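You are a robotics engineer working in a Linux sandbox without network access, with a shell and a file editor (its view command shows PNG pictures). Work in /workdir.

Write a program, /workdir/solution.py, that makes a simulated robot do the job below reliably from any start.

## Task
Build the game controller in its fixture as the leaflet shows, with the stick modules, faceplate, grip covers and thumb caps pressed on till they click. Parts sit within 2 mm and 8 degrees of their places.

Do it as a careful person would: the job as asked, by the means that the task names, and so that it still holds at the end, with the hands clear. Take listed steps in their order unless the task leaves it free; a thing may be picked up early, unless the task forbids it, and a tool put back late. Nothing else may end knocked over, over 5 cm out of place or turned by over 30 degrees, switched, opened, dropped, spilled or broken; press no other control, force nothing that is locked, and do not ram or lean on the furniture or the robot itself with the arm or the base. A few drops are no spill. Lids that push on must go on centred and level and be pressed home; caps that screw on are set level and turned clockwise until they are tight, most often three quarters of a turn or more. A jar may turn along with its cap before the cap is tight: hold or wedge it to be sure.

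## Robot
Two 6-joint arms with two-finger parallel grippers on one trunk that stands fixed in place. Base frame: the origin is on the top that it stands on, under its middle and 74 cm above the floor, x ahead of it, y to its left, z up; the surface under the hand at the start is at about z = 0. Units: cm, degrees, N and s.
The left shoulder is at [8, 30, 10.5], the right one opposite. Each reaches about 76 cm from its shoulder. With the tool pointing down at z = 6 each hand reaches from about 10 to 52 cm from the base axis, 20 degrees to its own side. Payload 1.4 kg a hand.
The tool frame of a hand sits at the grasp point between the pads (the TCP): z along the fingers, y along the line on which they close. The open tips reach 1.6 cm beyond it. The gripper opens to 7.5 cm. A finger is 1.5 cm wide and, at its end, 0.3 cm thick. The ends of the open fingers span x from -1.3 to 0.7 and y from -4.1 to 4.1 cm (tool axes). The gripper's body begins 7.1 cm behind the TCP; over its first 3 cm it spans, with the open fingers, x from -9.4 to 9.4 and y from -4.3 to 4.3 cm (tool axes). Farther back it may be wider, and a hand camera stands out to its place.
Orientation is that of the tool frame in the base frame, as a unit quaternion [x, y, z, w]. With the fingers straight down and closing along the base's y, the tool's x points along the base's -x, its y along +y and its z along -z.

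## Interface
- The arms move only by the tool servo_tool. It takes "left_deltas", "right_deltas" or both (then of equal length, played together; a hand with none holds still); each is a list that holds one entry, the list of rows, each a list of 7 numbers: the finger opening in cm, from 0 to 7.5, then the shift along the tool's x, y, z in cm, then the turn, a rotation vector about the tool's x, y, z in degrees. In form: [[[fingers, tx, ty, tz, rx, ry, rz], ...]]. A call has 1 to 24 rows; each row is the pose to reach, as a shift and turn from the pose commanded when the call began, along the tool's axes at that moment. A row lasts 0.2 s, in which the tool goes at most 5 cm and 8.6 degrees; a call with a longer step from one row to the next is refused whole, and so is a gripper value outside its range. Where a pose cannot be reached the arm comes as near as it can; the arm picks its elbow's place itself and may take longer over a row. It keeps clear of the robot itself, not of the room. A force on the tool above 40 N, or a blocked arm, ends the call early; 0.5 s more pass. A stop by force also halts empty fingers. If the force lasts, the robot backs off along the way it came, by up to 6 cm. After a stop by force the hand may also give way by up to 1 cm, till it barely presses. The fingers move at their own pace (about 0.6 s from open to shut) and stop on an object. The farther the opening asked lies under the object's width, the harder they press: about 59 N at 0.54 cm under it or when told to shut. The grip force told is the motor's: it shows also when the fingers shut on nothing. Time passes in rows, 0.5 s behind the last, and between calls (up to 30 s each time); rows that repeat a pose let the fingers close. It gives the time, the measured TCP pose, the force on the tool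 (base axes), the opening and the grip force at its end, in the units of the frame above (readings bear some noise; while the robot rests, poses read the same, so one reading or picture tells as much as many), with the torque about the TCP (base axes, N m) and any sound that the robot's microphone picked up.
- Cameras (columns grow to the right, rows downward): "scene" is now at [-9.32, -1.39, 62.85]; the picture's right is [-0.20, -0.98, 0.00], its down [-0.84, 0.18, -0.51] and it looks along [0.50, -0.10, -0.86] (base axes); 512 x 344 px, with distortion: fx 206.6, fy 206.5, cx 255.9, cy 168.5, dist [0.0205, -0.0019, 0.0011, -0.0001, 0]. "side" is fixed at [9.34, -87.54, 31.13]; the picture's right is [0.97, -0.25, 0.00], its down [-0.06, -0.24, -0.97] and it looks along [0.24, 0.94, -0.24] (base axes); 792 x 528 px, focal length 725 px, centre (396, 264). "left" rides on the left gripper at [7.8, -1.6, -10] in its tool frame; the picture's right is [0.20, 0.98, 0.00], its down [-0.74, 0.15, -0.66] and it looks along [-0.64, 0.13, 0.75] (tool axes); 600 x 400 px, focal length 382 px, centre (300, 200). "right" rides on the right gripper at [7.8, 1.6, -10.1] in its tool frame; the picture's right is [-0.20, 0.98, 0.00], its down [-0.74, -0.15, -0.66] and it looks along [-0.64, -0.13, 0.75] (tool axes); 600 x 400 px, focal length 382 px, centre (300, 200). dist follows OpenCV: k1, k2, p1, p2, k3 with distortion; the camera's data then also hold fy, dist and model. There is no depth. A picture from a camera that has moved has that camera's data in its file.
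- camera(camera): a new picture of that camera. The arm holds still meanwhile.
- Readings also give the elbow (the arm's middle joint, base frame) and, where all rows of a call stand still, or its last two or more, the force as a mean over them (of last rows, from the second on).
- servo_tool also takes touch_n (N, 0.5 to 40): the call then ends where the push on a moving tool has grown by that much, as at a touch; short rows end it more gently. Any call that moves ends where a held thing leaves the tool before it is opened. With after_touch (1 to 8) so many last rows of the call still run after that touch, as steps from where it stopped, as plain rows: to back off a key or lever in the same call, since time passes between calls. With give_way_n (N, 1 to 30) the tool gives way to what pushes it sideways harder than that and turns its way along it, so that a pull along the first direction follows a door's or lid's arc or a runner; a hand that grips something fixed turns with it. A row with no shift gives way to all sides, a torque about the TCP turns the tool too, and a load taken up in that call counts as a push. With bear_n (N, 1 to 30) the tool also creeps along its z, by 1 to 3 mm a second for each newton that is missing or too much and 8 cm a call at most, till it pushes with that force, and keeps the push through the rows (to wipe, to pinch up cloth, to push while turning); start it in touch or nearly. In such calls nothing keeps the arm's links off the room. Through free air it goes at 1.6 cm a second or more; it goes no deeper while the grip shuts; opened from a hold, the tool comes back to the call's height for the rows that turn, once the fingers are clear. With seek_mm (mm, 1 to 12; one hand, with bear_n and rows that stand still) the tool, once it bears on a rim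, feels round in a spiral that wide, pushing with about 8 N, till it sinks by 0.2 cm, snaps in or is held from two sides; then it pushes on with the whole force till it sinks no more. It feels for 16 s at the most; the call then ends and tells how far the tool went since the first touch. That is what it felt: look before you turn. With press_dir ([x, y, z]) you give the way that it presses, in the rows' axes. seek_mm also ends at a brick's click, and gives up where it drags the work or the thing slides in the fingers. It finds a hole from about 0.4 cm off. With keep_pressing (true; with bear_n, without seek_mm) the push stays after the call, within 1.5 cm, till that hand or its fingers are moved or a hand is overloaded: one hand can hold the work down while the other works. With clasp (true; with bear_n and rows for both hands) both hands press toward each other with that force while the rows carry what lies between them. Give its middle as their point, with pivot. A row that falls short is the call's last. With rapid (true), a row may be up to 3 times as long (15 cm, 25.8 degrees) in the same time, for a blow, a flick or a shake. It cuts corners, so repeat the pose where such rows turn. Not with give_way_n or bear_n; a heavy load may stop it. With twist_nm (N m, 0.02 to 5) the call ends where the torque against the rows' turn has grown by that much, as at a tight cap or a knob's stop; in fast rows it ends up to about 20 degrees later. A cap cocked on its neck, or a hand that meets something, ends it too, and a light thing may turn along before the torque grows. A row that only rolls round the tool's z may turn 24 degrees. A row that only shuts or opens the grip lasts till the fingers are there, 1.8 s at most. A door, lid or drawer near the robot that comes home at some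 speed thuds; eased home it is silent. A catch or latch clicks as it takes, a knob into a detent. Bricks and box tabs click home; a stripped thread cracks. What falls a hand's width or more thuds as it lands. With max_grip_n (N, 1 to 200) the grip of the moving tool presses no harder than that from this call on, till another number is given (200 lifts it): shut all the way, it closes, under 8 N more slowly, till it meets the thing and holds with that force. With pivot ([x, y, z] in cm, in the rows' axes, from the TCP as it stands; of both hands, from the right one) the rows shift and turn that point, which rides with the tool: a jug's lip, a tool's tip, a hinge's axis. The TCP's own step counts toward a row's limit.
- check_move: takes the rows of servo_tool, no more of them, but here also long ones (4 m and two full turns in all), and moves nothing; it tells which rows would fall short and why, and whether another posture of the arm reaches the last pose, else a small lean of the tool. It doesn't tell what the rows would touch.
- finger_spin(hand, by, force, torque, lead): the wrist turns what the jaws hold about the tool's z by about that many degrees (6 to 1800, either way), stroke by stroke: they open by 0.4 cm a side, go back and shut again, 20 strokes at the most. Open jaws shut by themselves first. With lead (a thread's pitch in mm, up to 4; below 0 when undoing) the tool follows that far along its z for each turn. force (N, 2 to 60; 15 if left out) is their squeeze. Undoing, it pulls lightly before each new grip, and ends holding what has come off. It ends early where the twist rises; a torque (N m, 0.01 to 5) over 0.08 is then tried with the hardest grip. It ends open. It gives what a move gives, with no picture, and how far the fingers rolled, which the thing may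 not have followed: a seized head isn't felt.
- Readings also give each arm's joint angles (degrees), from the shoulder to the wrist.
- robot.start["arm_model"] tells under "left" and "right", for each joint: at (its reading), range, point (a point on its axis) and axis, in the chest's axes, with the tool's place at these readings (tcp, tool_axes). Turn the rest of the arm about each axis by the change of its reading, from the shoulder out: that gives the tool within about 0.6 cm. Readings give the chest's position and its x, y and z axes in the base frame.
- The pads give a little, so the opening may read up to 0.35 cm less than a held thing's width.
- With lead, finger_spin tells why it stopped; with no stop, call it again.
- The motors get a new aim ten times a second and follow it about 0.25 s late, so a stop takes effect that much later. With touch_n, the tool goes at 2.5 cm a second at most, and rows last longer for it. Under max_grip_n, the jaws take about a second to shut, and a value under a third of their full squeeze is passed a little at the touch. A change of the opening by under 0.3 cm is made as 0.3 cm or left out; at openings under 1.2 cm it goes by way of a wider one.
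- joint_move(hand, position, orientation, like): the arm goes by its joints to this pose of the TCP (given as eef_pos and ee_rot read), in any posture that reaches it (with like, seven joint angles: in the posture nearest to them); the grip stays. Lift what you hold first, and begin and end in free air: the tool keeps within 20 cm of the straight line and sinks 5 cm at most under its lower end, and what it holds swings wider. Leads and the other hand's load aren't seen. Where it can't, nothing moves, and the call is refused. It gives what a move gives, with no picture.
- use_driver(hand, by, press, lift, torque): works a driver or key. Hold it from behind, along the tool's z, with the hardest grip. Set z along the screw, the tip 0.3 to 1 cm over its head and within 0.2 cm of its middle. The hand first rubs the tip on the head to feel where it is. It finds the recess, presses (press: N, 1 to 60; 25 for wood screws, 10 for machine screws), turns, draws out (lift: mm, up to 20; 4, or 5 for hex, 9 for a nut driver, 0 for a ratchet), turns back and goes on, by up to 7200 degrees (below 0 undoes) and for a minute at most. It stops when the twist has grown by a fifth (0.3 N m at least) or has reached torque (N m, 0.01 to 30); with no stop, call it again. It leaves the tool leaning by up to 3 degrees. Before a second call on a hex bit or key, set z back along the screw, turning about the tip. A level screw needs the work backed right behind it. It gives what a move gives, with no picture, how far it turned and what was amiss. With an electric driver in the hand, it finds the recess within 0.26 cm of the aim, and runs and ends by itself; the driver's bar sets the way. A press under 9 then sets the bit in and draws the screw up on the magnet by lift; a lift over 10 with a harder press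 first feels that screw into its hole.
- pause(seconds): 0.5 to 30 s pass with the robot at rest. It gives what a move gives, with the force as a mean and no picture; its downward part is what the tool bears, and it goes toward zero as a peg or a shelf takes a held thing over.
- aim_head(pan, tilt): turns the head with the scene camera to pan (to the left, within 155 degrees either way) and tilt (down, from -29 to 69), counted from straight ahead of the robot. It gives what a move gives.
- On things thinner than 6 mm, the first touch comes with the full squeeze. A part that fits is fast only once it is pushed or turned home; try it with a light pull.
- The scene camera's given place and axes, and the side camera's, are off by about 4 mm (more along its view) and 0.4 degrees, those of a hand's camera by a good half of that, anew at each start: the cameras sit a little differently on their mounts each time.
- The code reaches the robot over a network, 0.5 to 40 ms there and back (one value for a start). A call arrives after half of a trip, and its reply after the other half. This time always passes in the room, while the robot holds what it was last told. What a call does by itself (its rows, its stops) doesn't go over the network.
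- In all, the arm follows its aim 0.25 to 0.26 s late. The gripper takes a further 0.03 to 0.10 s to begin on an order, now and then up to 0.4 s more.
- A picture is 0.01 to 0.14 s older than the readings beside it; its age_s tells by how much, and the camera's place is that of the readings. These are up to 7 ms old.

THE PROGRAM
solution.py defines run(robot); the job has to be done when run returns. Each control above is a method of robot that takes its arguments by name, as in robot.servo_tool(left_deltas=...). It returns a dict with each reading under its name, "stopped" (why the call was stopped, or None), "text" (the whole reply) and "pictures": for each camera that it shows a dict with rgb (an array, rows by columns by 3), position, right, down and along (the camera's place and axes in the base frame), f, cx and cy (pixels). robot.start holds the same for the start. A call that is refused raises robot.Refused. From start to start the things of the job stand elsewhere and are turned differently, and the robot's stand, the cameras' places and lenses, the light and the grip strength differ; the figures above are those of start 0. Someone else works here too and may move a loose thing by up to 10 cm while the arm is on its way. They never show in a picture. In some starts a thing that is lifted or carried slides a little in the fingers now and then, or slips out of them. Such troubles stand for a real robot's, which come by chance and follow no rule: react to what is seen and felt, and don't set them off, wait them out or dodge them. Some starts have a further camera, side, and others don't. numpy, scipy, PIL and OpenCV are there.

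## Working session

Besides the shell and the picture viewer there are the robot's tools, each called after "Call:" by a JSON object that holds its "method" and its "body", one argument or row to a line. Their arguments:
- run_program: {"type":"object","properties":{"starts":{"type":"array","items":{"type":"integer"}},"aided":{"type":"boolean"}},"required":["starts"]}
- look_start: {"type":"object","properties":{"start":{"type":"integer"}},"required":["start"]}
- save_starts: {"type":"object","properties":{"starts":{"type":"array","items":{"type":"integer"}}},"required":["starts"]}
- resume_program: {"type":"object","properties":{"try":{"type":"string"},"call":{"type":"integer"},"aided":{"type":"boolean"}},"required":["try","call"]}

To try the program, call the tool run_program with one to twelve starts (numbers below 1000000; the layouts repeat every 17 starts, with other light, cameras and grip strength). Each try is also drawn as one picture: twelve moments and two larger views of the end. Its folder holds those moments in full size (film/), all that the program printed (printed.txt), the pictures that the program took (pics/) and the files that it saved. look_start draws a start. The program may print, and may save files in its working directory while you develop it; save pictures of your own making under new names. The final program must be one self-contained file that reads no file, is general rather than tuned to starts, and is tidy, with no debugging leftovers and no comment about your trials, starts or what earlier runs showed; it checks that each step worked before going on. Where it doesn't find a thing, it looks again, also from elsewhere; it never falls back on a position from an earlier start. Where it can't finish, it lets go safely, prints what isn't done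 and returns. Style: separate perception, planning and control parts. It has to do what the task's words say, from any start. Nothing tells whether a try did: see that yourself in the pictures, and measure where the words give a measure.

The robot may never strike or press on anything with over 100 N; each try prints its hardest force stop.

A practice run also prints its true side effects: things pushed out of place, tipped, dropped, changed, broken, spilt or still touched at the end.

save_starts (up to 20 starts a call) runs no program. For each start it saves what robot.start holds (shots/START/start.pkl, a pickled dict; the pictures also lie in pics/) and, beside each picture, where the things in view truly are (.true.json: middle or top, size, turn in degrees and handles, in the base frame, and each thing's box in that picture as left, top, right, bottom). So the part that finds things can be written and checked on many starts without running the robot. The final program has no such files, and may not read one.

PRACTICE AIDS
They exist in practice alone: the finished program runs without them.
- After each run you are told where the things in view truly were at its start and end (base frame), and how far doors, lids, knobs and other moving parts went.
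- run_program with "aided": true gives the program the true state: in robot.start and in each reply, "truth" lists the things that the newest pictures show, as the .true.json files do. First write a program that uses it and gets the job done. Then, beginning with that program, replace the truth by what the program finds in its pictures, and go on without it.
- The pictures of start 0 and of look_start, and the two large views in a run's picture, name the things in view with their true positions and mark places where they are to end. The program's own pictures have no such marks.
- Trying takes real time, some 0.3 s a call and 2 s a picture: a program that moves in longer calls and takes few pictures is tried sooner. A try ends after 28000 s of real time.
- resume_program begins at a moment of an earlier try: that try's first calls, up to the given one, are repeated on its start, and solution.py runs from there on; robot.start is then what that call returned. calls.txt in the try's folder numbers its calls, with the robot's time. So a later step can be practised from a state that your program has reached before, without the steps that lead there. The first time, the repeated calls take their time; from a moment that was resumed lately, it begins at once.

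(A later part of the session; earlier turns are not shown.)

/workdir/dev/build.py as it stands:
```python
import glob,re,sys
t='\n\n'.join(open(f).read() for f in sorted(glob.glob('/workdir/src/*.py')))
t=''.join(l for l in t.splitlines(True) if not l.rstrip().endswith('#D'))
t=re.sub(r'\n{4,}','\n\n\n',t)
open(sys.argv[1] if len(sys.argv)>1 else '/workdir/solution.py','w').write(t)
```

```bash
cd /workdir; sed -n 1,700p dev/final_v3.py
```

```text
"""Builds the game controller in its fixture, part by part in the leaflet's order.

Geometry and The things: the shapes of fingers, fixture and parts, and each part's seat.
Perception: fits these shapes to the pictures, to calibrate the arms, find the parts and check the work.
Planning: chooses viewpoints, routes, arms and grasps, with a detour where a part lies awkwardly.
Control: moves the soft arms finely, and takes, seats and presses the parts.
The job: goes through the steps, and sets things right where one fails.
"""

import re
from contextlib import suppress
from functools import cached_property, lru_cache
from itertools import islice, product

import cv2
import numpy as np
from scipy.optimize import least_squares
from scipy.spatial import ConvexHull, Delaunay
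from scipy.spatial.transform import Rotation

# =====================================================================================
# Geometry: rigid transforms and meshes (cm; degrees unless a name says otherwise)
# =====================================================================================

DEG = np.pi / 180


def rot(vector):
    """Rotation matrix of a rotation vector in degrees."""
    return cv2.Rodrigues(np.asarray(vector, float) * DEG)[0]


def rotvec(matrix):
    return Rotation.from_matrix(matrix).as_rotvec() / DEG


def pose(position=(0, 0, 0), rotation=None):
    result = np.eye(4)
    result[:3, 3] = position
    if rotation is not None:
        result[:3, :3] = rotation
    return result


def flat(x=0.0, y=0.0, z=0.0, yaw=0.0):
    return pose((x, y, z), rot((0, 0, yaw)))


def inv(transform):
    back = transform[:3, :3].T
    return pose(-back @ transform[:3, 3], back)


def apply(transform, points):
    return np.asarray(points) @ transform[:3, :3].T + transform[:3, 3]


def carried(transforms, points):
    """Points placed by each of a stack of transforms."""
    return points @ np.swapaxes(transforms[..., :3, :3], -1, -2) + transforms[..., None, :3, 3]


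def lowest(transforms, points):
    return carried(transforms, points)[..., 2].min(-1)


def step_of(twist):
    """Transform of a shift and a rotation vector."""
    return pose(twist[:3], rot(twist[3:]))


def twist_of(transform):
    return np.r_[transform[:3, 3], rotvec(transform[:3, :3])]


def skew(v):
    return np.array([[0, -v[2], v[1]], [v[2], 0, -v[0]], [-v[1], v[0], 0]])


def adjoint(transform):
    """Carries a small twist from a transform's inner frame to its outer frame."""
    turn = transform[:3, :3]
    result = np.zeros((6, 6))
    result[:3, :3] = result[3:, 3:] = turn
    result[:3, 3:] = skew(transform[:3, 3]) @ turn * DEG
    return result


def carried_doubt(transform, covariance):
    """Carries a pose's covariance from a transform's inner frame to its outer frame."""
    return adjoint(transform) @ covariance @ adjoint(transform).T


def tilt_of(transform):
    return np.arccos(np.clip(transform[2, 2], -1, 1)) / DEG


def wrap(angle, period=360.0):
    return (angle + period / 2) % period - period / 2


def unit(v):
    return v / np.maximum(np.linalg.norm(v, axis=-1, keepdims=True), 1e-12)


def spread(*sigmas):
    """Covariance with these standard deviations."""
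    return np.diag(np.square(np.array(sigmas, float)))


def rect(x0, x1, y0, y1):
    return np.array([(x0, y0), (x1, y0), (x1, y1), (x0, y1)], float)


def arc(x, y, radius, first, last, count):
    angle = np.linspace(first, last, count) * DEG
    return np.c_[x + radius * np.cos(angle), y + radius * np.sin(angle)]


def circle(x, y, radius, count=20):
    return arc(x, y, radius, 0, 360, count + 1)[:-1]


def counterclockwise(outline):
    outline = np.asarray(outline, float)
    x, y = outline[:, 0], outline[:, 1]
    return outline if x @ np.roll(y, -1) > y @ np.roll(x, -1) else outline[::-1]


def inset(outline, distance):
    """Outline with each side moved inward."""
    outline = counterclockwise(outline)
    side = unit(np.roll(outline, -1, 0) - outline)
    after = np.c_[-side[:, 1], side[:, 0]]
    before = np.roll(after, 1, 0)
    return outline + distance * (before + after) / (1 + (before * after).sum(1))[:, None]


def inside(outline, points):
    a, b = outline[None], np.roll(outline, -1, 0)[None]
    x, y = points[:, :1], points[:, 1:2]
    straddles = (a[..., 1] > y) != (b[..., 1] > y)
    along = (y - a[..., 1]) / np.where(straddles, b[..., 1] - a[..., 1], 1)
    return (straddles & (x < a[..., 0] + along * (b[..., 0] - a[..., 0]))).sum(1) % 2 == 1


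def triangles_of(loops):
    """Counterclockwise triangles (n, 3, 2) that fill the first loop without the others."""
    if len(loops) == 1 and cv2.isContourConvex(loops[0].astype(np.float32)):
        loop = loops[0]
        return np.array([loop[[0, k, k + 1]] for k in range(1, len(loop) - 1)])
    loops = list(loops)
    for _ in range(8):
        points = np.vstack(loops)
        corners = Delaunay(points).simplices
        have = {frozenset(pair) for t in corners for pair in (t[:2], t[1:], t[::2])}
        first, complete = 0, True
        for k, loop in enumerate(loops):
            n = len(loop)
            missing = [i for i in range(n) if {first + i, first + (i + 1) % n} not in have]
            middles = (loop + np.roll(loop, -1, 0))[missing] / 2
            loops[k] = np.insert(loop, np.array(missing, int) + 1, middles, 0)
            first, complete = first + n, complete and not missing
        if complete:
            break
    triangles = points[corners]
    within = sum(inside(loop, triangles.mean(1)) for loop in loops) % 2 == 1
    return np.array([counterclockwise(t) for t in triangles[within]])


class Mesh:
    """Coloured triangles, and the edges between faces with the normals on both sides."""

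    def __init__(self, triangles, colours, edges, edge_normals):
        self.triangles, self.colours = triangles, colours
        self.edges, self.edge_normals = edges, edge_normals
        self.normals = unit(np.cross(triangles[:, 1] - triangles[:, 0], triangles[:, 2] - triangles[:, 0]))
        self.points = triangles.reshape(-1, 3)
        self.size = np.ptp(self.points, axis=0).max()

    def moved(self, transform):
        turn = transform[:3, :3]
        order = slice(None, None, 1 if np.linalg.det(turn) > 0 else -1)
        return Mesh(apply(transform, self.triangles[:, order]), self.colours,
                    apply(transform, self.edges), self.edge_normals @ turn.T)

    def mirrored(self):
        return self.moved(np.diag([1.0, -1.0, 1.0, 1.0]))


def join(*meshes):
    return Mesh(*(np.concatenate([getattr(m, name) for m in meshes])
                  for name in ("triangles", "colours", "edges", "edge_normals")))


def both_sides(mesh):
    return join(mesh, mesh.mirrored())


def loft(levels, colour, holes=(), top_colour=None):
    """Solid through the outlines [(outline, z), ...] from below, with holes right through."""
    low, high = levels[0][1], levels[-1][1]
    outer = [(counterclockwise(outline), z) for outline, z in levels]
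    holes = [counterclockwise(hole)[::-1] for hole in holes]
    triangles, edges, normals = [], [], []
    for wall in [outer] + [[(hole, low), (hole, high)] for hole in holes]:
        rings = np.array([np.c_[outline, np.full(len(outline), z)] for outline, z in wall])
        ahead = np.roll(rings, -1, 1)
        a, b, c, d = rings[:-1], ahead[:-1], ahead[1:], rings[1:]
        facing = unit(np.cross(c - a, d - b))
        up = np.broadcast_to([0.0, 0.0, 1.0], rings[:1].shape)
        stack = np.concatenate([-up, facing, up])
        triangles += [np.stack([a, b, c], 2), np.stack([a, c, d], 2)]
        edges += [np.stack([rings, ahead], 2), np.stack([a, d], 2)]
        normals += [np.stack([stack[:-1], stack[1:]], 2), np.stack([np.roll(facing, 1, 1), facing], 2)]
    for (outline, z), order in ((outer[0], -1), (outer[-1], 1)):
        cap = triangles_of([outline] + holes)[:, ::order]
        triangles.append(np.concatenate([cap, np.full(cap.shape[:2] + (1,), z)], 2))
    triangles = np.concatenate([t.reshape(-1, 3, 3) for t in triangles])
    colours = np.tile(np.array(colour, float), (len(triangles), 1))
    if top_colour is not None:
        colours[-len(cap):] = top_colour
    return Mesh(triangles, colours, np.concatenate([e.reshape(-1, 2, 3) for e in edges]),
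                np.concatenate([n.reshape(-1, 2, 3) for n in normals]))


def prism(outline, low, high, colour, holes=(), top_colour=None):
    return loft([(outline, low), (outline, high)], colour, holes, top_colour)


def frame(outline, width, low, high, colour):
    return prism(outline, low, high, colour, [inset(outline, width)])


def lathe(profile, colour, x=0.0, y=0.0, count=20):
    """Round solid with the profile [(radius, z), ...]."""
    return loft([(circle(x, y, radius, count), z) for radius, z in profile], colour)


def post(radius, low, high, colour, x=0.0, y=0.0):
    return lathe([(radius, low), (radius, high)], colour, x, y, 12 if radius < 0.45 else 24)


def pebble(x0, x1, y0, y1, low, high, radius, colour):
    """Box with rounded edges."""
    def outline(r):
        corners = rect(x1 - radius, x0 + radius, y1 - radius, y0 + radius)
        return np.vstack([arc(*corner, r, 90 * k, 90 * k + 90, 4) for k, corner in enumerate(corners)])

    rise = [(outline(r), radius - h) for h, r in arc(0, 0, radius, 2, 90, 4)]
    return loft([(o, low + h) for o, h in rise] + [(o, high - h) for o, h in rise[::-1]], colour)


def distances(points, a, b):
    """Distances of points from the line segment between two others."""
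    share = np.clip(((points - a) * (b - a)).sum(-1) / ((b - a) ** 2).sum(-1), 0, 1)
    return np.linalg.norm(points - a - share[..., None] * (b - a), axis=-1)


def both(half):
    return -half, half


# =====================================================================================
# The things: shapes of the fingers, the fixture and the parts
# The fixture's frame lies on the table, x toward the shoulder buttons and y to the left.
# =====================================================================================

TABLE = np.array([95.0, 125.0, 125.0])
STEEL, BLOCK, SHELL, FINGER = (138, 142, 135), (55, 90, 125), (56, 59, 58), (45, 45, 45)
ORANGE, PURPLE, POLISHED, MIRRORED_TABLE = (160, 85, 32), (88, 55, 100), (140, 142, 128), (95, 115, 110)
TIP, TRAY_FLOOR, DECK = 1.56, 0.41, 1.207

# The shut finger on the tool's +y side, in sections: z, then from x to x and from y to y.
FINGER_SECTIONS = np.array([
    (-7.6, -9.3, 0.61, 0.45, 2.55), (-5.2, -7.64, 0.61, 0.33, 2.43), (-3.3, -4.88, 0.6, 0.215, 1.64),
    (-1.19, -3.0, 0.594, 0.085, 0.758), (0.86, -1.15, 0.565, -0.01, 0.41), (TIP, -0.51, 0.55, 0.01, 0.28)])
FINGERTIPS = np.c_[rect(-0.51, 0.55, -0.28, 0.28), np.full(4, TIP + 0.15)]
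ONE_FINGER = loft([(rect(*sides), z) for z, *sides in FINGER_SECTIONS], FINGER)


def fingers(opening):
    return both_sides(ONE_FINGER.moved(flat(y=opening / 2)))


def body_outline(front, back, half_width, radius, flare):
    corner = arc(back - radius, half_width - radius, radius, 0, 88, 7)
    return np.vstack([corner, [(front, half_width + flare), (front, -half_width - flare)], corner[::-1] * (1, -1)])


def grip_outline():
    root = -1.073
    return np.array([(root, 7.882), (root, 4.403), (-3.922, 5.286), (-4.541, 5.738), (-4.829, 6.454),
                     (-4.693, 7.202), (-4.183, 7.770), (-3.444, 7.986)])


def cradle_mesh():
    plate = prism(rect(-6.088, 6.763, *both(9.921)), 0, DECK, TABLE, top_colour=STEEL)
    upper = plate.edges[:, :, 2].min(1) > 0.5
    plate.edges, plate.edge_normals = plate.edges[upper], plate.edge_normals[upper]
    blocks = (rect(-0.727, 1.222, 7.958, 8.964), rect(-0.727, 1.222, -8.964, -7.958),
              rect(-2.030, -1.022, *both(2.968)), rect(4.815, 5.813, *both(2.171)))
    return join(plate, *(prism(block, DECK, 2.106, BLOCK) for block in blocks))


def shell_mesh():
    floor, rim = 1.547, 2.731
    front, back, half, radius, wall = -0.945, 4.747, 7.776, 2.400, 0.244
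    notch_in, notch_out, pin_x, pin_y, seat, grip_floor, lip = 3.153, 4.838, 3.146, 3.195, 2.451, 2.257, 0.254
    outer, inner = (body_outline(front + d, back - d, half - d, radius - d, 0.098) for d in (0, wall))
    walls = np.vstack([[(back, notch_out)], outer, [(back, -notch_out), (back - wall, -notch_out)],
                       inner[::-1], [(back - wall, notch_out)]])
    grip, hollow = grip_outline(), lip + 0.177
    side = join(prism(rect(4.100, back, 2.999, 4.993), floor, 2.019, SHELL),
                post(0.381, floor, seat, SHELL, pin_x, pin_y), post(0.171, seat, 3.585, SHELL, pin_x, pin_y),
                prism(rect(-0.349, 0.040, 5.101, 6.089), floor, 2.538, SHELL),
                loft([(inset(grip, 0.351), DECK), (grip, 1.653), (grip, rim)], SHELL, [inset(grip, hollow)]),
                frame(inset(grip, lip), hollow - lip, rim, 3.031, SHELL),
                prism(inset(grip, lip + 0.1), DECK, grip_floor, (48, 50, 50)),
                frame(rect(-3.160, -1.441, 5.528, 7.455), 0.131, grip_floor, 2.691, SHELL),
                prism(rect(-1.12, -0.89, 4.55, 7.77), DECK, rim, SHELL))
    return join(both_sides(side), prism(walls, floor, rim, SHELL),
                prism(rect(back - wall, back, *both(notch_in)), floor, rim, SHELL),
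                loft([(inner, DECK), (outer, floor)], SHELL, top_colour=(48, 50, 50)),
                frame(rect(-0.349, 3.031, *both(2.487)), 0.143, floor, 2.029, SHELL))


CRADLE, BOTTOM_SHELL = cradle_mesh(), shell_mesh()
FIXTURE = join(CRADLE, BOTTOM_SHELL)


def battery_mesh():
    return pebble(*both(1.498), *both(2.299), 0, 0.950, 0.150, (60, 100, 171))


def motor_mesh():
    def axle(radius, first, last, height, colour):
        return lathe([(radius, first), (radius, last)], colour, count=16).moved(pose((0, 0, height), rot((0, -90, 0))))

    end, top = 0.667, 1.404
    return join(pebble(*both(end), *both(0.8), 0, top, 0.275, POLISHED),
                prism(rect(end - 0.05, 0.748, *both(0.714)), 0.105, 1.316, (167, 65, 60)),
                axle(0.07, end, 1.0, 1.044, STEEL), axle(0.426, 0.924, 1.340, 0.975, (150, 120, 35)))


def shoulder_mesh():
    grey, neck, top = (115, 124, 121), 0.138, 1.577
    return join(pebble(neck, 0.885, *both(1.211), 0, 1.580, 0.216, grey),
                prism(rect(*both(neck), *both(0.809)), 0, top, grey),
                prism(rect(-0.441, -neck, *both(0.988)), 0, top, grey))


def board_mesh():
    top, pad, back, half = 0.161, (140, 145, 133), 2.166, 7.182
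    side = np.array([(-back, half), (1.354, half), (back, 6.379)])
    holes = [circle(1.570, sign * 3.189, 0.206, 12) for sign in (1, -1)]
    deep, left, right = 1.216, 1.263, 1.473
    socket = np.array([(-deep, left), (-deep, -right), (0.524, -right), (deep, -0.773), (deep, left)])
    sockets = [frame(socket, 0.148, top, 0.439, colour).moved(flat(-0.819, sign * 2.099))
               for sign, colour in ((1, ORANGE), (-1, PURPLE))]
    return join(prism(np.vstack([side, side[::-1] * (1, -1)]), 0, top, (50, 100, 60), holes), *sockets,
< truncated lines 362-421 >
... rim), rim


TRAY, TRAY_RIM = tray_meshes()
STAND_ROOM = both_sides(prism(rect(-2.5, 2.7, 3.2, 5.0), -0.9, 0, STEEL))


class Shape:
    """A kind of part. Its frame lies under it, with the fixture's axes once the part is seated.

    It looks the same after each of its turns. A pinch is (x, y, direction, width, heights, handicap):
    where the fingers may close across it. A soft part is squeezed to a share of its width. A plain
    part looks the same upside down, and is taken to stand neither so nor, if it is small, on end.
    """

    def __init__(self, name, mesh, symmetry, pinches, stand=0.0, squeeze=1.0, plain=False):
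        self.name, self.mesh, self.pinches, self.stand, self.squeeze = name, mesh, pinches, stand, squeeze
        self.turns = np.array([flat(yaw=yaw) for yaw in range(0, 360, 360 // symmetry)])
        self.round, self.plain = symmetry > 4, plain
        volumes = np.linalg.det(mesh.triangles)
        self.middle = volumes @ mesh.triangles.sum(1) / 4 / volumes.sum()
        self.extent = np.ptp(mesh.points, axis=0)
        self.size = self.extent.max()
        hull = ConvexHull(mesh.points)
        self.hull = mesh.points[hull.vertices]
        self.rests = [flat(*-self.middle[:2])] + self.lying(self.firm_ups(hull.equations))
        areas = np.linalg.norm(np.cross(*np.moveaxis(mesh.triangles[:, 1:] - mesh.triangles[:, :1], 1, 0)), axis=1)
        paints, which = np.unique(mesh.colours, axis=0, return_inverse=True)
        self.paints = paints[np.bincount(which.ravel(), areas) > 0.01 * areas.sum()]

    def middle_height(self, up):
        """How high the middle is over a table when a direction of the part points up."""
        return ((self.middle - self.hull) @ up).max()

    def tipping_angle(self, axis):
        """How far the part can lean about an axis and still fall back onto its base."""
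        return np.argmax(np.diff([self.middle_height(rot(angle * axis)[2]) for angle in range(91)]) < 0)

    def leaning(self, turn):
        """The pose on a table after a turn, given as a rotation vector."""
        return pose((0, 0, -(self.hull @ rot(turn)[2]).min()), rot(turn))

    def lying(self, ups):
        """Poses on a table, with the middle over the origin, that turn these directions upward, without repeats."""
        chosen, poses = [np.array([0.0, 0.0, 1.0])], []
        for up in ups:
            on_end = up[2] < 0.1 and self.middle_height(up) > self.middle[2] + 0.05
            unlikely = self.plain and (up[2] < -0.1 or on_end and self.size < 2)
            if not unlikely and (self.turns[:, :3, :3] @ up @ np.transpose(chosen)).max() < (0.995 if self.size > 10 else 0.96):
                turn = pose(rotation=Rotation.align_vectors([(0, 0, 1)], [up])[0].as_matrix())
                poses.append(flat(*-apply(turn, self.middle)[:2], -lowest(turn, self.hull)) @ turn)
                chosen.append(up)
        return poses

    def firm_ups(self, planes):
        """The directions that point up when the part lies firmly on a plane of its hull, unlike each other."""
        depths = -(planes[:, :3] @ self.middle + planes[:, 3])
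        ups = [np.array([0.0, 0.0, 1.0])]
        for depth, up in zip(np.sort(depths), -planes[np.argsort(depths), :3]):
            firm = (planes[:, :3] @ (self.middle - depth * up) + planes[:, 3] < 1e-4).all()
            if firm and (self.turns[:, :3, :3] @ up @ np.transpose(ups)).max() < 0.9 and depth < depths.min() + 1.2:
                ups.append(up)
        return ups

    @cached_property
    def tumbles(self):
        """Poses in which the part may lean on something."""
        tilts = (8, 17, 28) if self.size > 10 else (20, 45, 68, 90, 115, 140, 165)
        return self.rests[:1] + self.lying([rot((0, 0, side)) @ rot((0, tilt, 0))[:, 2] for tilt in tilts for side in range(0, 360, 30)])


def turned_apart(shape, one, other):
    """The angle between two poses of a shape, but for its symmetry."""
    if shape.round:
        return tilt_of(inv(one) @ other)
    traces = np.einsum("ij,kji->k", (inv(one) @ other)[:3, :3], shape.turns[:, :3, :3])
    return np.arccos(np.clip((traces.max() - 1) / 2, -1, 1)) / DEG


def face_button(name, colour):
    return Shape(name + " face button", button_mesh(colour), 24, [(0, 0, 0, 1.07, (0.6, 0.9, 1.2, 1.35), 0)], plain=True)


def stick_module(name, colour):
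    return Shape(name + " stick module", module_mesh(colour), 1,
                 [(0.13, 0, 0, 1.58, (0.8, 0.95, 1.1), 0), (0, -0.02, 90, 1.88, (1.15, 1.25), 1.5)]
                 + [(0, 0, direction, 0.39, (1.9, 2.1), 12) for direction in range(0, 180, 30)])


def thumb_cap(name, colour):
    pinches = [(0, 0, 0, 1.77, (1.3, 1.45), 0), (0, 0, 0, 0.89, (0.3, 0.55), 6)]
    return Shape(name + " thumb cap", cap_mesh(colour), 24, pinches, squeeze=0.85)


def grip_cover(name, side):
    mesh = cover_mesh() if side > 0 else cover_mesh().mirrored()
    return Shape(name + " grip cover", mesh, 1, [(-0.05, 0.15 * side, 0, 3.75, (0.7, 0.9, 1.1), 0),
                                                 (0.2, 0.1 * side, 90 - 7 * side, 3.2, (0.7, 0.9, 1.1), 3)])


MOTOR = Shape("rumble motor", motor_mesh(), 1, [(0, 0, 90, 1.6, (0.7, 0.9, 1.0, 1.1), 0), (-0.3, 0, 0, 2.09, (1.0, 1.1, 1.2), 3)])
BATTERY = Shape("battery pack", battery_mesh(), 2,
                [(x, 0, 90, 4.6, (0.45, 0.55, 0.65), abs(x)) for x in (0, -0.4, 0.4)] + [(0, 0, 0, 3.0, (0.45, 0.55, 0.65), 0)], plain=True)
SHOULDER = Shape("shoulder button", shoulder_mesh(), 1,
                 [(0.22, 0, 0, 1.33, (0.7, 0.9, 1.0, 1.1, 1.25), 0), (0.45, 0, 90, 2.42, (0.7, 0.9, 1.0, 1.1, 1.25), 3)], plain=True)
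BOARD = Shape("circuit board", board_mesh(), 1,
              [(0, y, 0, 4.33, (0.02, 0.1), abs(y) / 2) for y in (0, -1.6, 1.6)] + [(1.68, 0, 0, 0.8, (0.65, 0.75), 3)], stand=0.9)
FACEPLATE = Shape("faceplate", faceplate_mesh(), 1, [(0, y, 0, 5.67, (0.9, 1.2, 1.5), abs(y) / 2) for y in (0, -2.5, 2.5)])
PAD = Shape("direction pad", pad_mesh(), 4, [(0, 0, 0, 2.54, (1.6, 1.7), 0), (0, 0, 0, 0.87, (0.5, 0.8), 3)])
CENTRE = Shape("centre button", centre_mesh(), 2,
               [(0, 0, 0, 0.84, (0.6, 0.9, 1.1, 1.25), 0), (0, 0, 90, 1.74, (0.6, 0.9, 1.1, 1.25), 0.5)], plain=True)


class Step:
    """One part's way into its seat. Poses are given in the fixture's frame.

    From the entry height over the seat on, the part is guided. It may be let go from the release
    height; if it has none, it has to be pressed till it clicks. The pushes are points to press on.
    """

    def __init__(self, shape, seat, entry, release=None, pushes=None):
        self.shape, self.seat, self.entry = shape, seat, entry
        self.clicks, self.release = release is None, release or 0.0
        self.pushes = [(0, 0, shape.extent[2])] if pushes is None else pushes

    def nearest_seat(self, at):
        """Of the seat's turns that look alike, the one nearest to a pose."""
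        seats = self.seat @ self.shape.turns
        return seats[np.argmax(np.einsum("kij,ij->k", seats[:, :3, :3], at[:3, :3]))]

    def offsets(self, at):
        """How far a pose is beside the seat, above it and turned from it."""
        off = inv(self.seat) @ at
        return np.hypot(*off[:2, 3]), off[2, 3], turned_apart(self.shape, np.eye(4), off)

    def guides(self, at):
        """Whether a part in this pose would go home if pushed."""
        beside, above, turned = self.offsets(at)
        return beside < 0.25 and -0.3 < above < self.entry + (0.1 if self.clicks else -0.05) and turned < (12 if self.clicks else 30)

    def holds(self, at):
        """Whether a part in this pose is home."""
        beside, above, turned = self.offsets(at)
        return beside < 0.2 and abs(above) < 0.25 and turned < 8


def leaflet():
    """The steps in the leaflet's order."""
    board, plate = flat(1.56, 0, 2.56), flat(1.90, 0, 2.76)
    sides = (("orange", ORANGE, 1), ("purple", PURPLE, -1))
    sticks = {side: board @ flat(-0.819, 2.099 * side, 0.161) for side in (1, -1)}
    buttons = (("yellow", (180, 155, 34)), ("green", (40, 119, 58)), ("blue", (46, 93, 164)), ("red", (155, 50, 45)))
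    sunk = 0.78
    return [
        *(Step(MOTOR, flat(-2.32, 6.49 * side, 2.257), 0.43, 0.1) for side in (1, -1)),
        Step(BATTERY, flat(1.341, 0, 1.547), 0.48, 0.25),
        *(Step(SHOULDER, flat(4.625, 3.996 * side, 2.019), 0.71, 0.2) for side in (1, -1)),
        Step(BOARD, board, 1.03, 0.45, [(1.68, 0, 0.99)]),
        *(Step(stick_module(name, colour), sticks[side], 0.3) for name, colour, side in sides),
        *(Step(grip_cover(name, side), flat(-2.9, 6.3 * side, 2.75), 0.45) for name, side in (("left", 1), ("right", -1))),
        Step(FACEPLATE, plate, 0.45, pushes=[(0, y, 2.07) for y in (0, 3.5, -3.2)]),
        *(Step(face_button(*button), plate @ flat(x, y, sunk), 1.29, 0.6) for button, (x, y) in zip(buttons, circle(0.149, -5.308, 1.203, 4))),
        Step(CENTRE, plate @ flat(1.352, 0, sunk + 0.04), 1.25, 0.5),
        Step(PAD, plate @ flat(0.149, 5.308, sunk), 1.29, 0.3),
        *(Step(thumb_cap(name, colour), sticks[side] @ flat(z=1.5), 0.7) for name, colour, side in sides)]


STEPS = leaflet()


def shell_step(contents):
    """The step that puts the bottom shell, with these meshes in it, back between the fixture's blocks."""
    mesh = join(BOTTOM_SHELL, *contents).moved(flat(z=-DECK))
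    pinches = [(1.9, y, 0, 5.69, (1.25, 1.4), abs(y) / 2) for y in (0, -1.5, 1.5)]
    return Step(Shape("bottom shell", mesh, 1, pinches), flat(z=DECK), 0.9, 0.3, pushes=[])


# =====================================================================================
# Perception, part 1: drawing meshes into a camera and fitting their edges to a picture
# =====================================================================================


class View:
    """A picture with its lens. Poses given to its methods lead from a mesh to the camera."""

    def __init__(self, picture):
        self.rgb = np.ascontiguousarray(picture["rgb"], np.uint8)
        self.f = float(picture["f"])
        self.centre = np.array([picture["cx"], picture["cy"]], float) - 0.5
        self.height, self.width = self.rgb.shape[:2]
        self.smooth = cv2.GaussianBlur(self.rgb.astype(np.float32), (0, 0), 0.6)
        self.hidden = None

    def project(self, points):
        return points[..., :2] / np.maximum(points[..., 2:], 0.1) * self.f + self.centre

    def rays(self, pixels):
        xy = (np.asarray(pixels, float) - self.centre) / self.f
        return np.concatenate([xy, np.ones_like(xy[..., :1])], -1)

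    def window(self, points, margin):
        pixels = self.project(points)
        low = np.clip(np.floor(pixels.min(0)) - margin, 0, (self.width, self.height))
        high = np.clip(np.ceil(pixels.max(0)) + margin + 1, 0, (self.width, self.height))
        return (*low.astype(int), *high.astype(int))


def expand(first, counts):
    """For runs of consecutive integers: which run each member is of, and its value."""
    run = np.repeat(np.arange(len(counts)), counts)
    return run, np.arange(len(run)) + (first - np.cumsum(counts) + counts)[run]


class Drawing:
    """Z-buffer of the items [(mesh, pose), ...] within a window of a view."""

    def __init__(self, view, items, window, up):
        self.x0, self.y0, x1, y1 = window
        width, height = max(x1 - self.x0, 1), max(y1 - self.y0, 1)
        corners = np.concatenate([apply(at, mesh.triangles) for mesh, at in items])
        normals = np.concatenate([mesh.normals @ at[:3, :3].T for mesh, at in items])
        owners = np.concatenate([np.full(len(mesh.normals), k) for k, (mesh, _) in enumerate(items)])
        colours = np.concatenate([mesh.colours for mesh, _ in items])
        offset = (normals * corners[:, 0]).sum(1)
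        pixels = view.project(corners) - (self.x0, self.y0)
        low, high = pixels.min(1), pixels.max(1)
        keep = ((offset < -1e-4) & (corners[..., 2].min(1) > 0.5) & (high >= 0).all(1)
                & (low <= (width - 1, height - 1)).all(1))
        pixels, normals, offset = pixels[keep], normals[keep], offset[keep]
        slope = normals[:, :2] / (view.f * offset[:, None])
        planes = np.c_[slope, normals[:, 2] / offset + slope @ ((self.x0, self.y0) - view.centre)]
        top = np.maximum(np.ceil(low[keep, 1]), 0).astype(int)
        bottom = np.minimum(np.floor(high[keep, 1]), height - 1).astype(int)
        of_row, y = expand(top, np.maximum(bottom - top + 1, 0))
        a, b = pixels[of_row], np.roll(pixels, -1, 1)[of_row]
        share = (y[:, None] - a[..., 1]) / (b[..., 1] - a[..., 1] + 1e-12)
        x = a[..., 0] + share * (b[..., 0] - a[..., 0])
        crosses = (share >= 0) & (share <= 1)
        left = np.clip(np.ceil(np.where(crosses, x, 1e6).min(1)), 0, width).astype(int)
        right = np.clip(np.floor(np.where(crosses, x, -1e6).max(1)), -1, width - 1).astype(int)
        span, x = expand(left, np.maximum(right - left + 1, 0))
        nearness = (planes[of_row, 1] * y + planes[of_row, 2])[span] + planes[of_row, 0][span] * x
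        buffer = np.zeros(width * height, np.int64)
        np.maximum.at(buffer, (y * width)[span] + x, ((nearness * 1e8).astype(np.int64) << 16) + of_row[span] + 1)
        self.face = (buffer & 0xFFFF).reshape(height, width)
        self.planes = np.vstack([np.zeros(3), planes])
        self.owners = np.r_[-1, owners[keep]]
        self.normals = np.vstack([up, normals])
        self.paints = np.vstack([np.zeros(3), colours[keep]])
        self.mirrors = (self.paints == POLISHED).all(1) & (self.normals @ up < 0.5)
        self.paints[self.mirrors] = MIRRORED_TABLE
        self.shades = 0.7 + 0.3 * np.maximum(self.normals @ up, -0.5)

    def faces_at(self, pixels):
        height, width = self.face.shape
        x = np.clip(np.rint(pixels[..., 0]).astype(int) - self.x0, 0, width - 1)
        y = np.clip(np.rint(pixels[..., 1]).astype(int) - self.y0, 0, height - 1)
        return self.face[y, x]

    def depth(self, faces, pixels):
        plane = self.planes[faces]
        nearness = (plane[..., :2] * (pixels - (self.x0, self.y0))).sum(-1) + plane[..., 2]
        return 1 / np.maximum(nearness, 1e-4)


class Edges:
    """Points on a mesh's visible edges, with the places where the picture has such an edge."""

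    def __init__(self, view, mesh, at, others, up, ground, spacing=3.0, drawing=None):
        self.view = view
        eye = inv(at)[:3, 3]
        facing = (mesh.edge_normals * (eye - mesh.edges[:, :1])).sum(2) > 0
        sharp = (mesh.edge_normals[:, 0] * mesh.edge_normals[:, 1]).sum(1) < 0.8
        ends = apply(at, mesh.edges)
        which = np.flatnonzero(((facing[:, 0] != facing[:, 1]) | facing[:, 0] & sharp) & (ends[..., 2].min(1) > 1))
        ends = view.project(ends[which])
        along = ends[:, 1] - ends[:, 0]
        length = np.linalg.norm(along, axis=1)
        counts = np.where(length > 1, np.maximum(np.rint(length / spacing), 1), 0).astype(int)
        run, k = expand(np.zeros(len(counts), int), counts)
```

```bash
cd /workdir; python3 dev/build.py; cmp solution.py dev/final_v3.py && echo final; sed -n 2380,2901p solution.py
```

```text
final
                heads.append(HeadView(self.robot.camera(camera="scene")["pictures"]["scene"]))
        score, fixture = max((spot_fixture(head) for head in (heads[0], *heads[-3:])), key=lambda found: found[0])
        if score < 0.4:
            raise Trouble("the fixture was not found")
        tone = measure_table_tone(heads, fixture)
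        for head in heads:
            head.table_tone = tone
        bases = [arm.chain.points[0] for arm in self.arms]
        self.world = World(fixture, backdrop_heights(heads, fixture, bases), bases)
        for arm in self.arms:
            space = self.space(arm)
            for outward in range(5, 45, 5):
                if not space.is_free(arm.drawn_in(outward + 5)):
                    break
                arm.park = arm.drawn_in(outward)
            arm.follow([arm.park])

    def calibrate(self, arm, count=10):
        """Learns an arm's errors from views of the bare fixture in postures that differ widely."""
        calibration, fixture, views = arm.calibration, self.world.fixture, []
        space, turns = self.space(arm), attitudes(range(0, 360, 15), range(-30, 46, 15), (-20, 0, 20))
        tried = []
        while len(views) < count and len(tried) < 3 * count:
            rough = len(views) < 2
            q, tools = viewpoints(arm, space, apply(fixture, (0.5, 0, 2)), (26, 32) if rough else (17, 21, 26), turns)
            steepness = -(tools @ calibration.camera())[:, 2, 2]
            if views:
                merit = 30 * steepness + np.min([np.linalg.norm((q - old) * (1, 1, 1, 1, 1, 0.35), axis=1) for old in tried], 0)
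            else:
                merit = 100 * steepness - 0.3 * np.abs(q[:, 4:] - (90, 0)).sum(1) + self.chance.normal(0, 5 * len(tried), len(q))
            merit -= 1000 * np.maximum(0.45 - steepness, 0) + 1000 * (tools[:, 2, 3] < (9 if rough else 5))
            if not len(q):
                break
            tried.append(q[merit.argmax()])
            try:
                self.go(arm, tried[-1], (OPEN, 4.5, 1.5)[len(views) % 3])
            except Trouble:
                continue
            view = arm.look()
            fit = search_fixture(view, fixture)
            if fit.support > 0.45:
                views.append(view)
                calibration.learn(view.q, view.strain, fixture @ inv(fit.at), carried_doubt(fit.at, fit.covariance))
                calibration.solve()
        if len(views) < 3:
            raise Trouble("the %s hand's camera did not find the fixture" % arm.side)
        calibration.mount = measure_mount(views)
        calibration.solve()
        for view in views:
            view.place()
        calibration.table_tone = measure_table_tone(views, fixture)
        self.views += views

    def look_over(self, points, limit):
        """Takes pictures that together show these points of the table, and then some more of those that they show poorly."""
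        spaces, views = {arm: self.space(arm) for arm in self.arms}, []
        for count in (limit, limit // 3):
            plan = plan_survey(spaces, self.views[0], points, count, self.chance) if len(points) else []
            while plan:
                arm, q = plan.pop(np.argmin([np.abs(q - arm.q).max() + 1000 * (arm is not self.working) for arm, q in plan]))
                with suppress(Trouble):
                    self.go(arm, q)
                    views.append(arm.look())
            points = points[sum((view.sample(view.hidden, points)[1] * view.quality(points) for view in views), np.zeros(len(points))) < 0.8]
        return views


# =====================================================================================
# Control, part 3: taking parts, putting them down and seating them
# =====================================================================================

GRIP_N, CLICK_FORCES = 30.0, (12, 20, 26, 32)


class Assembler(Bench):
    """What an arm can do with a part."""

    def __init__(self, robot):
        super().__init__(robot)
        self.hold, self.tried, self.pushed = None, [], False

    def clicked(self):
        """Whether a click was heard since the present part was last taken."""
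        return any(arm.clicks for arm in self.arms)

    def forget_clicks(self):
        for arm in self.arms:
            arm.clicks = 0

    def is_guided(self, thing, step):
        return step.guides(inv(self.world.fixture) @ thing.at)

    def is_home(self, thing, step):
        return self.clicked() if step.clicks else step.holds(inv(self.world.fixture) @ thing.at)

    def look_closely(self, arm, thing):
        """Up to two pictures of a thing from different sides."""
        place, turns = thing.middle, attitudes(range(0, 360, 15), range(-40, 51, 10), (-25, 0, 25))
        q, tools = viewpoints(arm, self.space(arm), place, np.array((13, 16, 20, 26, 33)) + 0.4 * thing.shape.size, turns, row=0.25)
        eyes = (tools @ arm.calibration.camera())[:, :3, 3] - place
        sides = unit(eyes)
        sights = place + np.linspace(0.06, 0.8, 30)[:, None] * eyes[:, None]
        hidden = Space.over((self.world.heights(thing), CELL), sights) < 0
        merit = -0.05 * np.linalg.norm(eyes, axis=1) - 3 * np.maximum(0.72 - sides[:, 2], 0) - 2 * hidden
        merit += self.chance.normal(0, 0.03, len(q))
        views = []
        for _ in range(min(10, len(q))):
            apart = [np.minimum(np.linalg.norm(sides - unit(view.camera[:3, 3] - place), axis=1), 0.7) for view in views]
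            best = np.argmax(merit + 2 * sum(apart) - 0.004 * np.abs(q - arm.q).max(1))
            merit[np.abs(q - q[best]).max(1) < 15] -= 10
            with suppress(Trouble):
                self.go(arm, q[best])
                views.append(arm.look())
            if len(views) == 2:
                break
        return views

    def inspect(self, thing, step, least, trusted=True):
        """Finds a thing's exact pose from close by. Says if it is there; if not, it is forgotten.

        A trusted thing needs less evidence if it is found just where it was known to be.
        """
        world, shape = self.world, thing.shape
        at_seat = np.linalg.norm(thing.middle - apply(world.fixture @ step.seat, shape.middle)) < 2.0
        arm = self.working if at_seat and self.working else self.planner(thing, step).handiest_arm()
        views = self.look_closely(arm, thing) or self.look_closely(self.other(arm), thing)
        found = Search(world, views, thing, thing.middle, 1.0).examine(shape, thing.middle)
        if at_seat and views:
            sights = [sight_in_seat(view, world, thing, step) for view in views]
            if np.mean([sight.score for sight in sights]) > max(found.score - 0.1, 0.4):
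                found, least = max(sights, key=lambda sight: sight.score), 0.4
        agrees = np.linalg.norm(found.middle - thing.middle) < 0.3 and turned_apart(shape, found.at, thing.at) < 15
        if found.score < min(least, 0.36 if agrees and trusted else 1.0):
            world.loose.remove(thing)
            return False
        thing.at, thing.doubt = found.at, found.doubt
        return True

    def handicaps(self, arm, grasps):
        """Extra costs for grasps like those already tried in this step."""
        costs = np.zeros(len(grasps.costs))
        for move in self.tried:
            if move.arm is arm:
                costs += 1.0 + 3.0 * (np.einsum("kij,ij->k", grasps.tools[:, :3, :3], move.grasp.tools[:3, :3]) > 2.9)
        return costs

    def planner(self, thing, step, loosely=False):
        return Planner(self.world, {arm: self.space(arm, thing) for arm in self.arms}, thing, step, self.handicaps, loosely)

    def vet(self, planner, best):
        """The best of a planner's moves with its cost and the opening with which to go there, unless none beats the one given.

        Where the hand comes near the robot's body, the robot is asked too. Narrow fingers need less room there.
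        """
        for _ in range(25):
            move = planner.best()
            if move is None or move.cost >= best[0]:
                break
            arm = move.arm
            self.take_turn(arm)
            for handicap, opening in ((0, move.opening + 1.0), (1.5, move.grasp.widths + 1.1), (5, move.grasp.widths + 0.6)):
                opening = min(float(opening), OPEN)
                arm.set_fingers(opening)
                gap = planner.spaces[arm].gaps(arm.calibration.joints(move.tool)[0], move.tool, opening)
                hindrance = 0 if gap > 4.5 else arm.hindrance(move.tool)
                best = min(best, (move.cost + handicap + 5 * hindrance, move, opening), key=lambda option: option[0])
                if hindrance == 0:
                    break
            if best[0] == move.cost:
                break
            planner.rule_out(move)
        return best

    def plan(self, thing, step):
        """The best move toward the seat, and the opening with which to go there."""
        best = self.vet(self.planner(thing, step), (np.inf, None, None))
        if best[0] > 2 * LOOSE_COST and not thing.shape.round:
            best = self.vet(self.planner(thing, step, loosely=True), best)
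        if np.isinf(best[0]):
            raise Trouble("no way was found to take the %s" % thing.shape.name)
        return best[1:]

    def sight_again(self, thing, least):
        """The pose of a thing under the hand, by a new picture that has to give at least this much support."""
        at, support = follow_up(self.working.look(), self.world, thing)
        if support < least:
            self.world.mirages.append(Thing(thing.shape, thing.at))
            raise Trouble("the %s is not seen where it was" % thing.shape.name)
        thing.at = at
        return at

    def come_down(self, thing, move, opening):
        """Brings the fingers round a thing by sight. They stay wide where there is room; narrow ones are eased past its top."""
        arm, grasp, spot = move.arm, inv(thing.at) @ move.tool, pose(PAD_SPOT)
        top = apply(thing.at, thing.shape.hull)[:, 2].max()
        level, rise = np.array([top, max(top, PART_HEIGHT) + 0.8]) - lowest(move.tool, FINGERTIPS)
        self.go(arm, arm.calibration.nearest_joints(flat(z=rise) @ move.tool), opening)
        tool = self.sight_again(thing, 0.38) @ grasp
        if Space.over(self.space(arm, thing).near, apply(tool, hand_points(opening))) < 0:
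            arm.set_fingers(min(move.opening, opening))
        arm.trim(spot, flat(z=rise) @ tool @ spot, (0.15, 0.15, 0.6, 3, 3, 3))
        if arm.opening < move.grasp.widths + 1.0:
            arm.shift_to(flat(z=level + 0.6) @ tool, 1.0)
            arm.trim(spot, flat(z=level) @ tool @ spot, (0.06, 0.06, 0.15, 3, 3, 3), 0.35, 8)
            arm.dip(apply(tool, PAD_SPOT), 0.5)
        arm.shift_to(flat(z=0.08) @ tool, 1.0)
        tool = self.sight_again(thing, 0.27) @ grasp
        for slack in (0.07, 0.11, 0.18):
            arm.trim(spot, tool @ spot, (slack, slack, slack, 1.5, 1.5, 1.5))

    def pick(self, thing, move, opening):
        """Grips a thing and lifts it."""
        arm, shape = move.arm, thing.shape
        self.come_down(thing, move, opening)
        arm.set_fingers(shape.squeeze * move.grasp.widths if shape.squeeze < 1 else 0.0, max_grip_n=GRIP_N)
        hold = Hold(arm, thing, move.grasp, arm.look(), self.world)
        if not (arm.width > 0.3 if move.grasp.loose else -0.5 < arm.width - hold.width < 0.3 and hold.support > 0.3):
            arm.set_fingers(move.opening)
            raise Trouble("the fingers missed the %s" % shape.name)
        self.hold = hold
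        self.forget_clicks()
        if shape.stand and thing.at[2, 3] > shape.stand:
            raise_to(self.world.mounts, STAND_ROOM, thing.at)
        arm.rise(PART_HEIGHT + 0.8, 2.0)

    def carry(self, at):
        """Brings the held thing to a pose."""
        hold, arm = self.hold, self.hold.arm
        q, reached = arm.calibration.joints(at @ inv(hold.pose), 2.0)
        if not reached:
            raise Trouble("the %s can't be brought there as it is held" % hold.shape.name)
        self.travel(arm, q, arm.opening, hold, 3.0)

    def observe(self):
        """Looks at the fixture and at what is held. Returns the fixture's pose as the arm reckons it."""
        view, hold = self.working.look(), self.hold
        fixture = sight_fixture(view, self.world, [(hold.mesh, view.tool @ hold.pose)])
        hold.track(view, [(self.world.assembly(), fixture)])
        return fixture

    def let_go(self, play):
        hold, arm = self.hold, self.hold.arm
        hold.thing.at, self.hold = arm.tool() @ hold.pose, None
        arm.set_fingers(max(hold.width, arm.width) + play)
        arm.rise(3.0)

    def lower(self, points, height):
        """Dips till the lowest of these points of the tool frame is at a height, or something is met."""
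        arm, stalled = self.working, False
        for _ in range(9):
            left = lowest(arm.tool(), points) - height
            if left < 0.12:
                break
            depth = np.clip(left, 0.35, 0.5)
            stalls = arm.dip(apply(arm.tool(), points.mean(0)), depth + 0.3 * stalled) < 0.5 * depth
            if stalls and (stalled or left < 0.22):
                break
            stalled = stalls

    def put_down(self, spot):
        hold, arm = self.hold, self.hold.arm
        self.carry(flat(z=PART_HEIGHT + 0.8) @ spot)
        with suppress(Trouble):
            hold.track(arm.look(), neighbours(self.world, spot[:3, 3], hold.shape.size + 6, hold.thing))
        arm.shift_to(flat(z=0.4) @ spot @ inv(hold.pose), 1.0)
        self.lower(apply(hold.pose, hold.shape.hull), lowest(spot, hold.shape.hull) - 0.5)
        self.let_go(1.2)

    def line_up(self, seat, step):
        """Trims the held part by sight till it hangs a dip above its seat's entry. Returns the seat's pose."""
        hold, arm = self.hold, self.hold.arm
        radius = step.shape.size / 2 * DEG
        tolerance = np.array((0.03, 0.03, 0.16, *[min(1.2, 0.06 / radius)] * 2, 30 if step.shape.round else min(1.2, 0.03 / radius)))
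        for slack in np.linspace(1, 2.5, 12):
            goal = self.observe() @ seat
            error = twist_of(inv(goal) @ arm.tool() @ hold.pose)
            tool, lean = flat(z=step.entry + 0.4) @ goal @ inv(hold.pose), np.abs(error[3:5]).max()
            if lean > 8 and handling_costs(arm, self.space(arm, hold.thing), tool, hold.width, 1.0, -0.2) > 7:
                raise Trouble("the %s has turned too far in the fingers" % hold.shape.name)
            if error[2] > step.entry + 1.0 or lean > 3:
                arm.shift_to(tool, 1.0)
            elif arm.trim(hold.pose, flat(z=step.entry) @ goal, slack * tolerance, 0.3):
                break
        return goal

    def insert(self, step, seat):
        """Lets the held part into a seat, given in the fixture's frame, and lets go. A firm part that clicks is pressed first.

        Where the part comes down on the seat's rim, that shows by how much its height in the fingers was misjudged.
        """
        hold, arm, soft = self.hold, self.hold.arm, step.shape.squeeze < 1
        self.carry(self.world.fixture @ flat(z=step.entry + 2.0) @ seat)
        for attempt in range(5):
            goal = self.line_up(seat, step)
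            self.lower(hold.pose[None, :3, 3], goal[2, 3] + (0.2 if soft else -0.2 if step.clicks else step.release - 0.06))
            tool = inv(self.observe()) @ arm.tool()
            off = twist_of(inv(seat) @ tool @ hold.pose)
            across, depth = np.hypot(*off[:2]), step.entry - off[2]
            room = Space.over(self.space(arm, hold.thing).close, apply(self.world.fixture @ tool, hand_points(hold.width)))
            grounded = room < 0.05 + heel_drop(tool)
            if not step.clicks:
                done = across < 0.2 and depth > (0.12 if grounded or step.entry < 0.5 else 0.36)
            elif soft:
                done = self.clicked() or across < 0.25 and depth > 0.32
            else:
                done = self.clicked() or across < 0.2 and depth > -0.1 and arm.press(goal[:3, 3], CLICK_FORCES)
            if done:
                return self.let_go(0.5)
            if not soft and depth > step.entry + 0.15 if step.clicks else grounded and attempt:
                break
            if abs(depth) < 0.36 and not (soft or grounded):
                hold.misjudged(0.75 * depth)
            arm.rise(1.5)
        raise Trouble("the %s does not go in" % hold.shape.name)

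    def check(self, thing, step):
        """Says if a thing that the hand has just left is plainly seen in its seat."""
        self.working.set_fingers(OPEN)
        sight = sight_in_seat(self.working.look(), self.world, thing, step)
        if sight.score < 0.5 or not self.is_guided(sight, step):
            return False
        thing.at, thing.doubt = sight.at, sight.doubt
        return True

    def push_home(self, thing, step):
        """Pushes down on a part in its seat with shut fingers: till it clicks, or lightly if it is not to click."""
        self.pushed = True
        for point in step.pushes:
            point = apply(inv(self.world.fixture) @ thing.at, point)
            push = plan_push({arm: self.space(arm) for arm in self.arms}, apply(self.world.fixture, point))
            if push is None or self.is_home(thing, step):
                continue
            arm, tool, touch = push
            self.go(arm, arm.calibration.nearest_joints(flat(z=2.0) @ tool), 3.0)
            fixture = sight_fixture(arm.look(), self.world, [(thing.shape.mesh, thing.at)])
            goal = pose(apply(fixture, point), tool[:3, :3])
            arm.set_fingers(0.0, max_grip_n=GRIP_N)
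            arm.shift_to(flat(z=0.5) @ goal @ pose(-touch), 1.0)
            arm.trim(pose(touch), goal, (0.06, 0.06, 0.15, 5, 5, 5), 0.35, 8)
            self.lower(touch[None], goal[2, 3] - step.entry - 0.2)
            if not self.is_home(thing, step):
                arm.press(goal[:3, 3], CLICK_FORCES if step.clicks else (6,))
            arm.rise(3.0)
            if not step.clicks:
                self.check(thing, step)

    def set_aside(self):
        """Puts what the hand holds on a free spot, upright if it is held about so."""
        hold, arm = self.hold, self.hold.arm
        arm.rise(1.5)
        at = arm.tool() @ hold.pose
        lying = hold.shape.rests[0] if tilt_of(at) < 30 else pose(rotation=at[:3, :3])
        lying = flat(z=-lowest(lying, np.vstack([hold.shape.hull, apply(inv(hold.pose), hand_points(hold.width))]))) @ lying
        spots = free_spots(self.world.heights(hold.thing), hold.shape, [arm], 8)
        places = np.array([flat(*spot, yaw) @ lying for spot in spots for yaw in range(0, 360, 30)]).reshape(-1, 4, 4)
        costs = handling_costs(arm, self.space(arm, hold.thing), flat(z=0.3) @ places @ inv(hold.pose), hold.width + 1.2, 3.0, 0.0)
        if np.isinf(costs).all():
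            raise Trouble("there is no room to put the %s down" % hold.shape.name)
        costs += 0.1 * np.linalg.norm(places[:, :3, 3] - at[:3, 3], axis=1) + self.chance.normal(0, 0.3, len(costs))
        self.put_down(places[costs.argmin()])

    def free_hand(self):
        """After a trouble: sets down whatever the working hand still holds, and clears the hand."""
        arm = self.working
        for _ in range(3):
            if self.hold and not arm.lost and not self.clicked():
                with suppress(Trouble):
                    self.set_aside()
        if self.hold:
            self.hold.thing.at = arm.tool() @ self.hold.pose
            self.world.loose.remove(self.hold.thing)
            self.hold = None
        if arm:
            with suppress(Trouble):
                arm.set_fingers(max(arm.opening, arm.width + 0.5))
                arm.rise(3.0)


# =====================================================================================
# The job
# =====================================================================================

MISHAPS = (Trouble, ValueError, IndexError, cv2.error)


class Job(Assembler):
    """Goes through the leaflet, and sets things right when a step fails."""

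    def prepare(self):
        self.get_bearings()
        for arm in self.arms:
            self.calibrate(arm)
        views = self.look_over(self.world.search_area(self.arms), 24)
        self.world.trays = find_trays(views)
        identify(self.world, views, self.missing())

    def missing(self):
        """The shapes of the parts whose places are not known."""
        shapes = [step.shape for step in STEPS]
        for thing in self.world.loose + self.world.seated:
            if thing.shape in shapes:
                shapes.remove(thing.shape)
        return shapes

    def search(self, shape, last, radius, afresh):
        """Looks for a shape round where it last was, or with no radius for all that is missing, everywhere."""
        area, self.world.hints = self.world.search_area(self.arms), []
        if radius:
            near = last.middle
            views = self.look_over(area[np.linalg.norm(area[:, :2] - near[:2], axis=1) < radius], radius // 2)
            identify(self.world, views, [shape], near, radius)
        else:
            views = self.look_over(area, 24)
            if afresh:
                self.world.loose, self.world.mirages = [], []
            identify(self.world, views, self.missing())

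    def find(self, step, last):
        """A loose part for a step, seen from close by. The one last worked on comes before its twin."""
        world, shape = self.world, step.shape
        if last in world.loose and self.inspect(last, step, 0.5):
            return last
        twins = list(world.loose)
        for level, radius in enumerate((13, 25, None, None) if last else (0, None, None)):
            if radius != 0:
                self.search(shape, last, radius, level == (3 if last else 2))
            least = 0.5 if radius is not None else 0.45
            hints = sorted((hint for hint in world.hints if hint.shape is shape), key=lambda hint: -hint.score)
            things = [thing for thing in world.loose if thing.shape is shape and (thing not in twins or radius is None)]
            for thing in things:
                if self.inspect(thing, step, least):
                    return thing
            for hint in islice((hint for hint in hints if not any(overlap(hint, other) for other in world.loose)), 3):
                world.loose.append(hint)
                if self.inspect(hint, step, least, False):
                    return hint
        return None

    def advance(self, thing, step):
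        """Takes a thing one move nearer to its seat. Says if it got there, and then pushes it home if need be."""
        if not self.is_guided(thing, step) or self.pushed and not self.is_home(thing, step):
            self.pushed = False
            move, opening = self.plan(thing, step)
            self.tried.append(move)
            self.pick(thing, move, opening)
            if move.detour:
                self.put_down(move.goal)
                return False
            self.insert(step, inv(self.world.fixture) @ move.goal)
            if not (step.clicks and self.clicked() or self.check(thing, step)):
                return False
        self.push_home(thing, step)
        return True

    def put_shell_back(self):
        """Looks whether the shell is in its place, and seats it again, with all that is in it, if it is not. Says if it was out."""
        world, seated, step = self.world, self.world.seated, shell_step(self.world.contents())
        shell, was_out = Thing(step.shape, world.fixture @ step.seat), False
        world.holder, world.seated = CRADLE, []
        world.loose.append(shell)
        for _ in range(4):
            try:
                if shell not in world.loose or not self.inspect(shell, step, 0.45, False) or self.is_home(shell, step):
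                    break
                print("Putting the bottom shell back into the fixture.")
                self.pushed = was_out = True
                self.advance(shell, step)
            except MISHAPS:
                self.free_hand()
        world.holder, world.seated, world.loose = FIXTURE, seated, [thing for thing in world.loose if thing is not shell]
        return was_out

    def go_over_again(self):
        """Does the steps anew whose parts may have been shaken out of their seats, while the board does not yet cover them."""
        world = self.world
        if all(thing.shape is not BOARD for thing in world.seated):
            for step in STEPS[:len(world.seated)]:
                world.loose.insert(0, world.seated.pop(0))
                self.do(step)
        self.pushed = False

    def do(self, step):
        """Seats a step's part, looking anew after each move that did not get it there."""
        world, self.tried, self.pushed = self.world, [], False
        self.forget_clicks()
        thing = next((thing for thing in world.loose if thing.shape is step.shape), None)
        for _ in range(12):
            try:
                before = thing and thing.at
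                thing = self.find(step, thing)
                if thing is None:
                    break
                if before is not None:
                    thing.keep_way_up(before)
                arrived = self.advance(thing, step)
            except MISHAPS as mishap:
                print("Starting again on the %s: %s" % (step.shape.name, mishap))
                self.free_hand()
                if isinstance(mishap, Shifted) and self.put_shell_back():
                    self.go_over_again()
                arrived = False
            if arrived and self.is_home(thing, step):
                thing.at = world.fixture @ step.nearest_seat(inv(world.fixture) @ thing.at)
                world.loose.remove(thing)
                world.seated.append(thing)
                return
        raise Trouble("the %s %s" % (step.shape.name, "could not be seated" if thing else "was not found"))


def run(robot):
    job, left = Job(robot), list(STEPS)
    try:
        job.prepare()
        while left:
            job.do(left[0])
            left.pop(0)
        print("Done: all parts are seated.")
    except MISHAPS as mishap:
        print("Stopped, as %s. Not done: %s." % (mishap, ", ".join(step.shape.name for step in left)))
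    if job.working:
        with suppress(Trouble):
            job.park()
```

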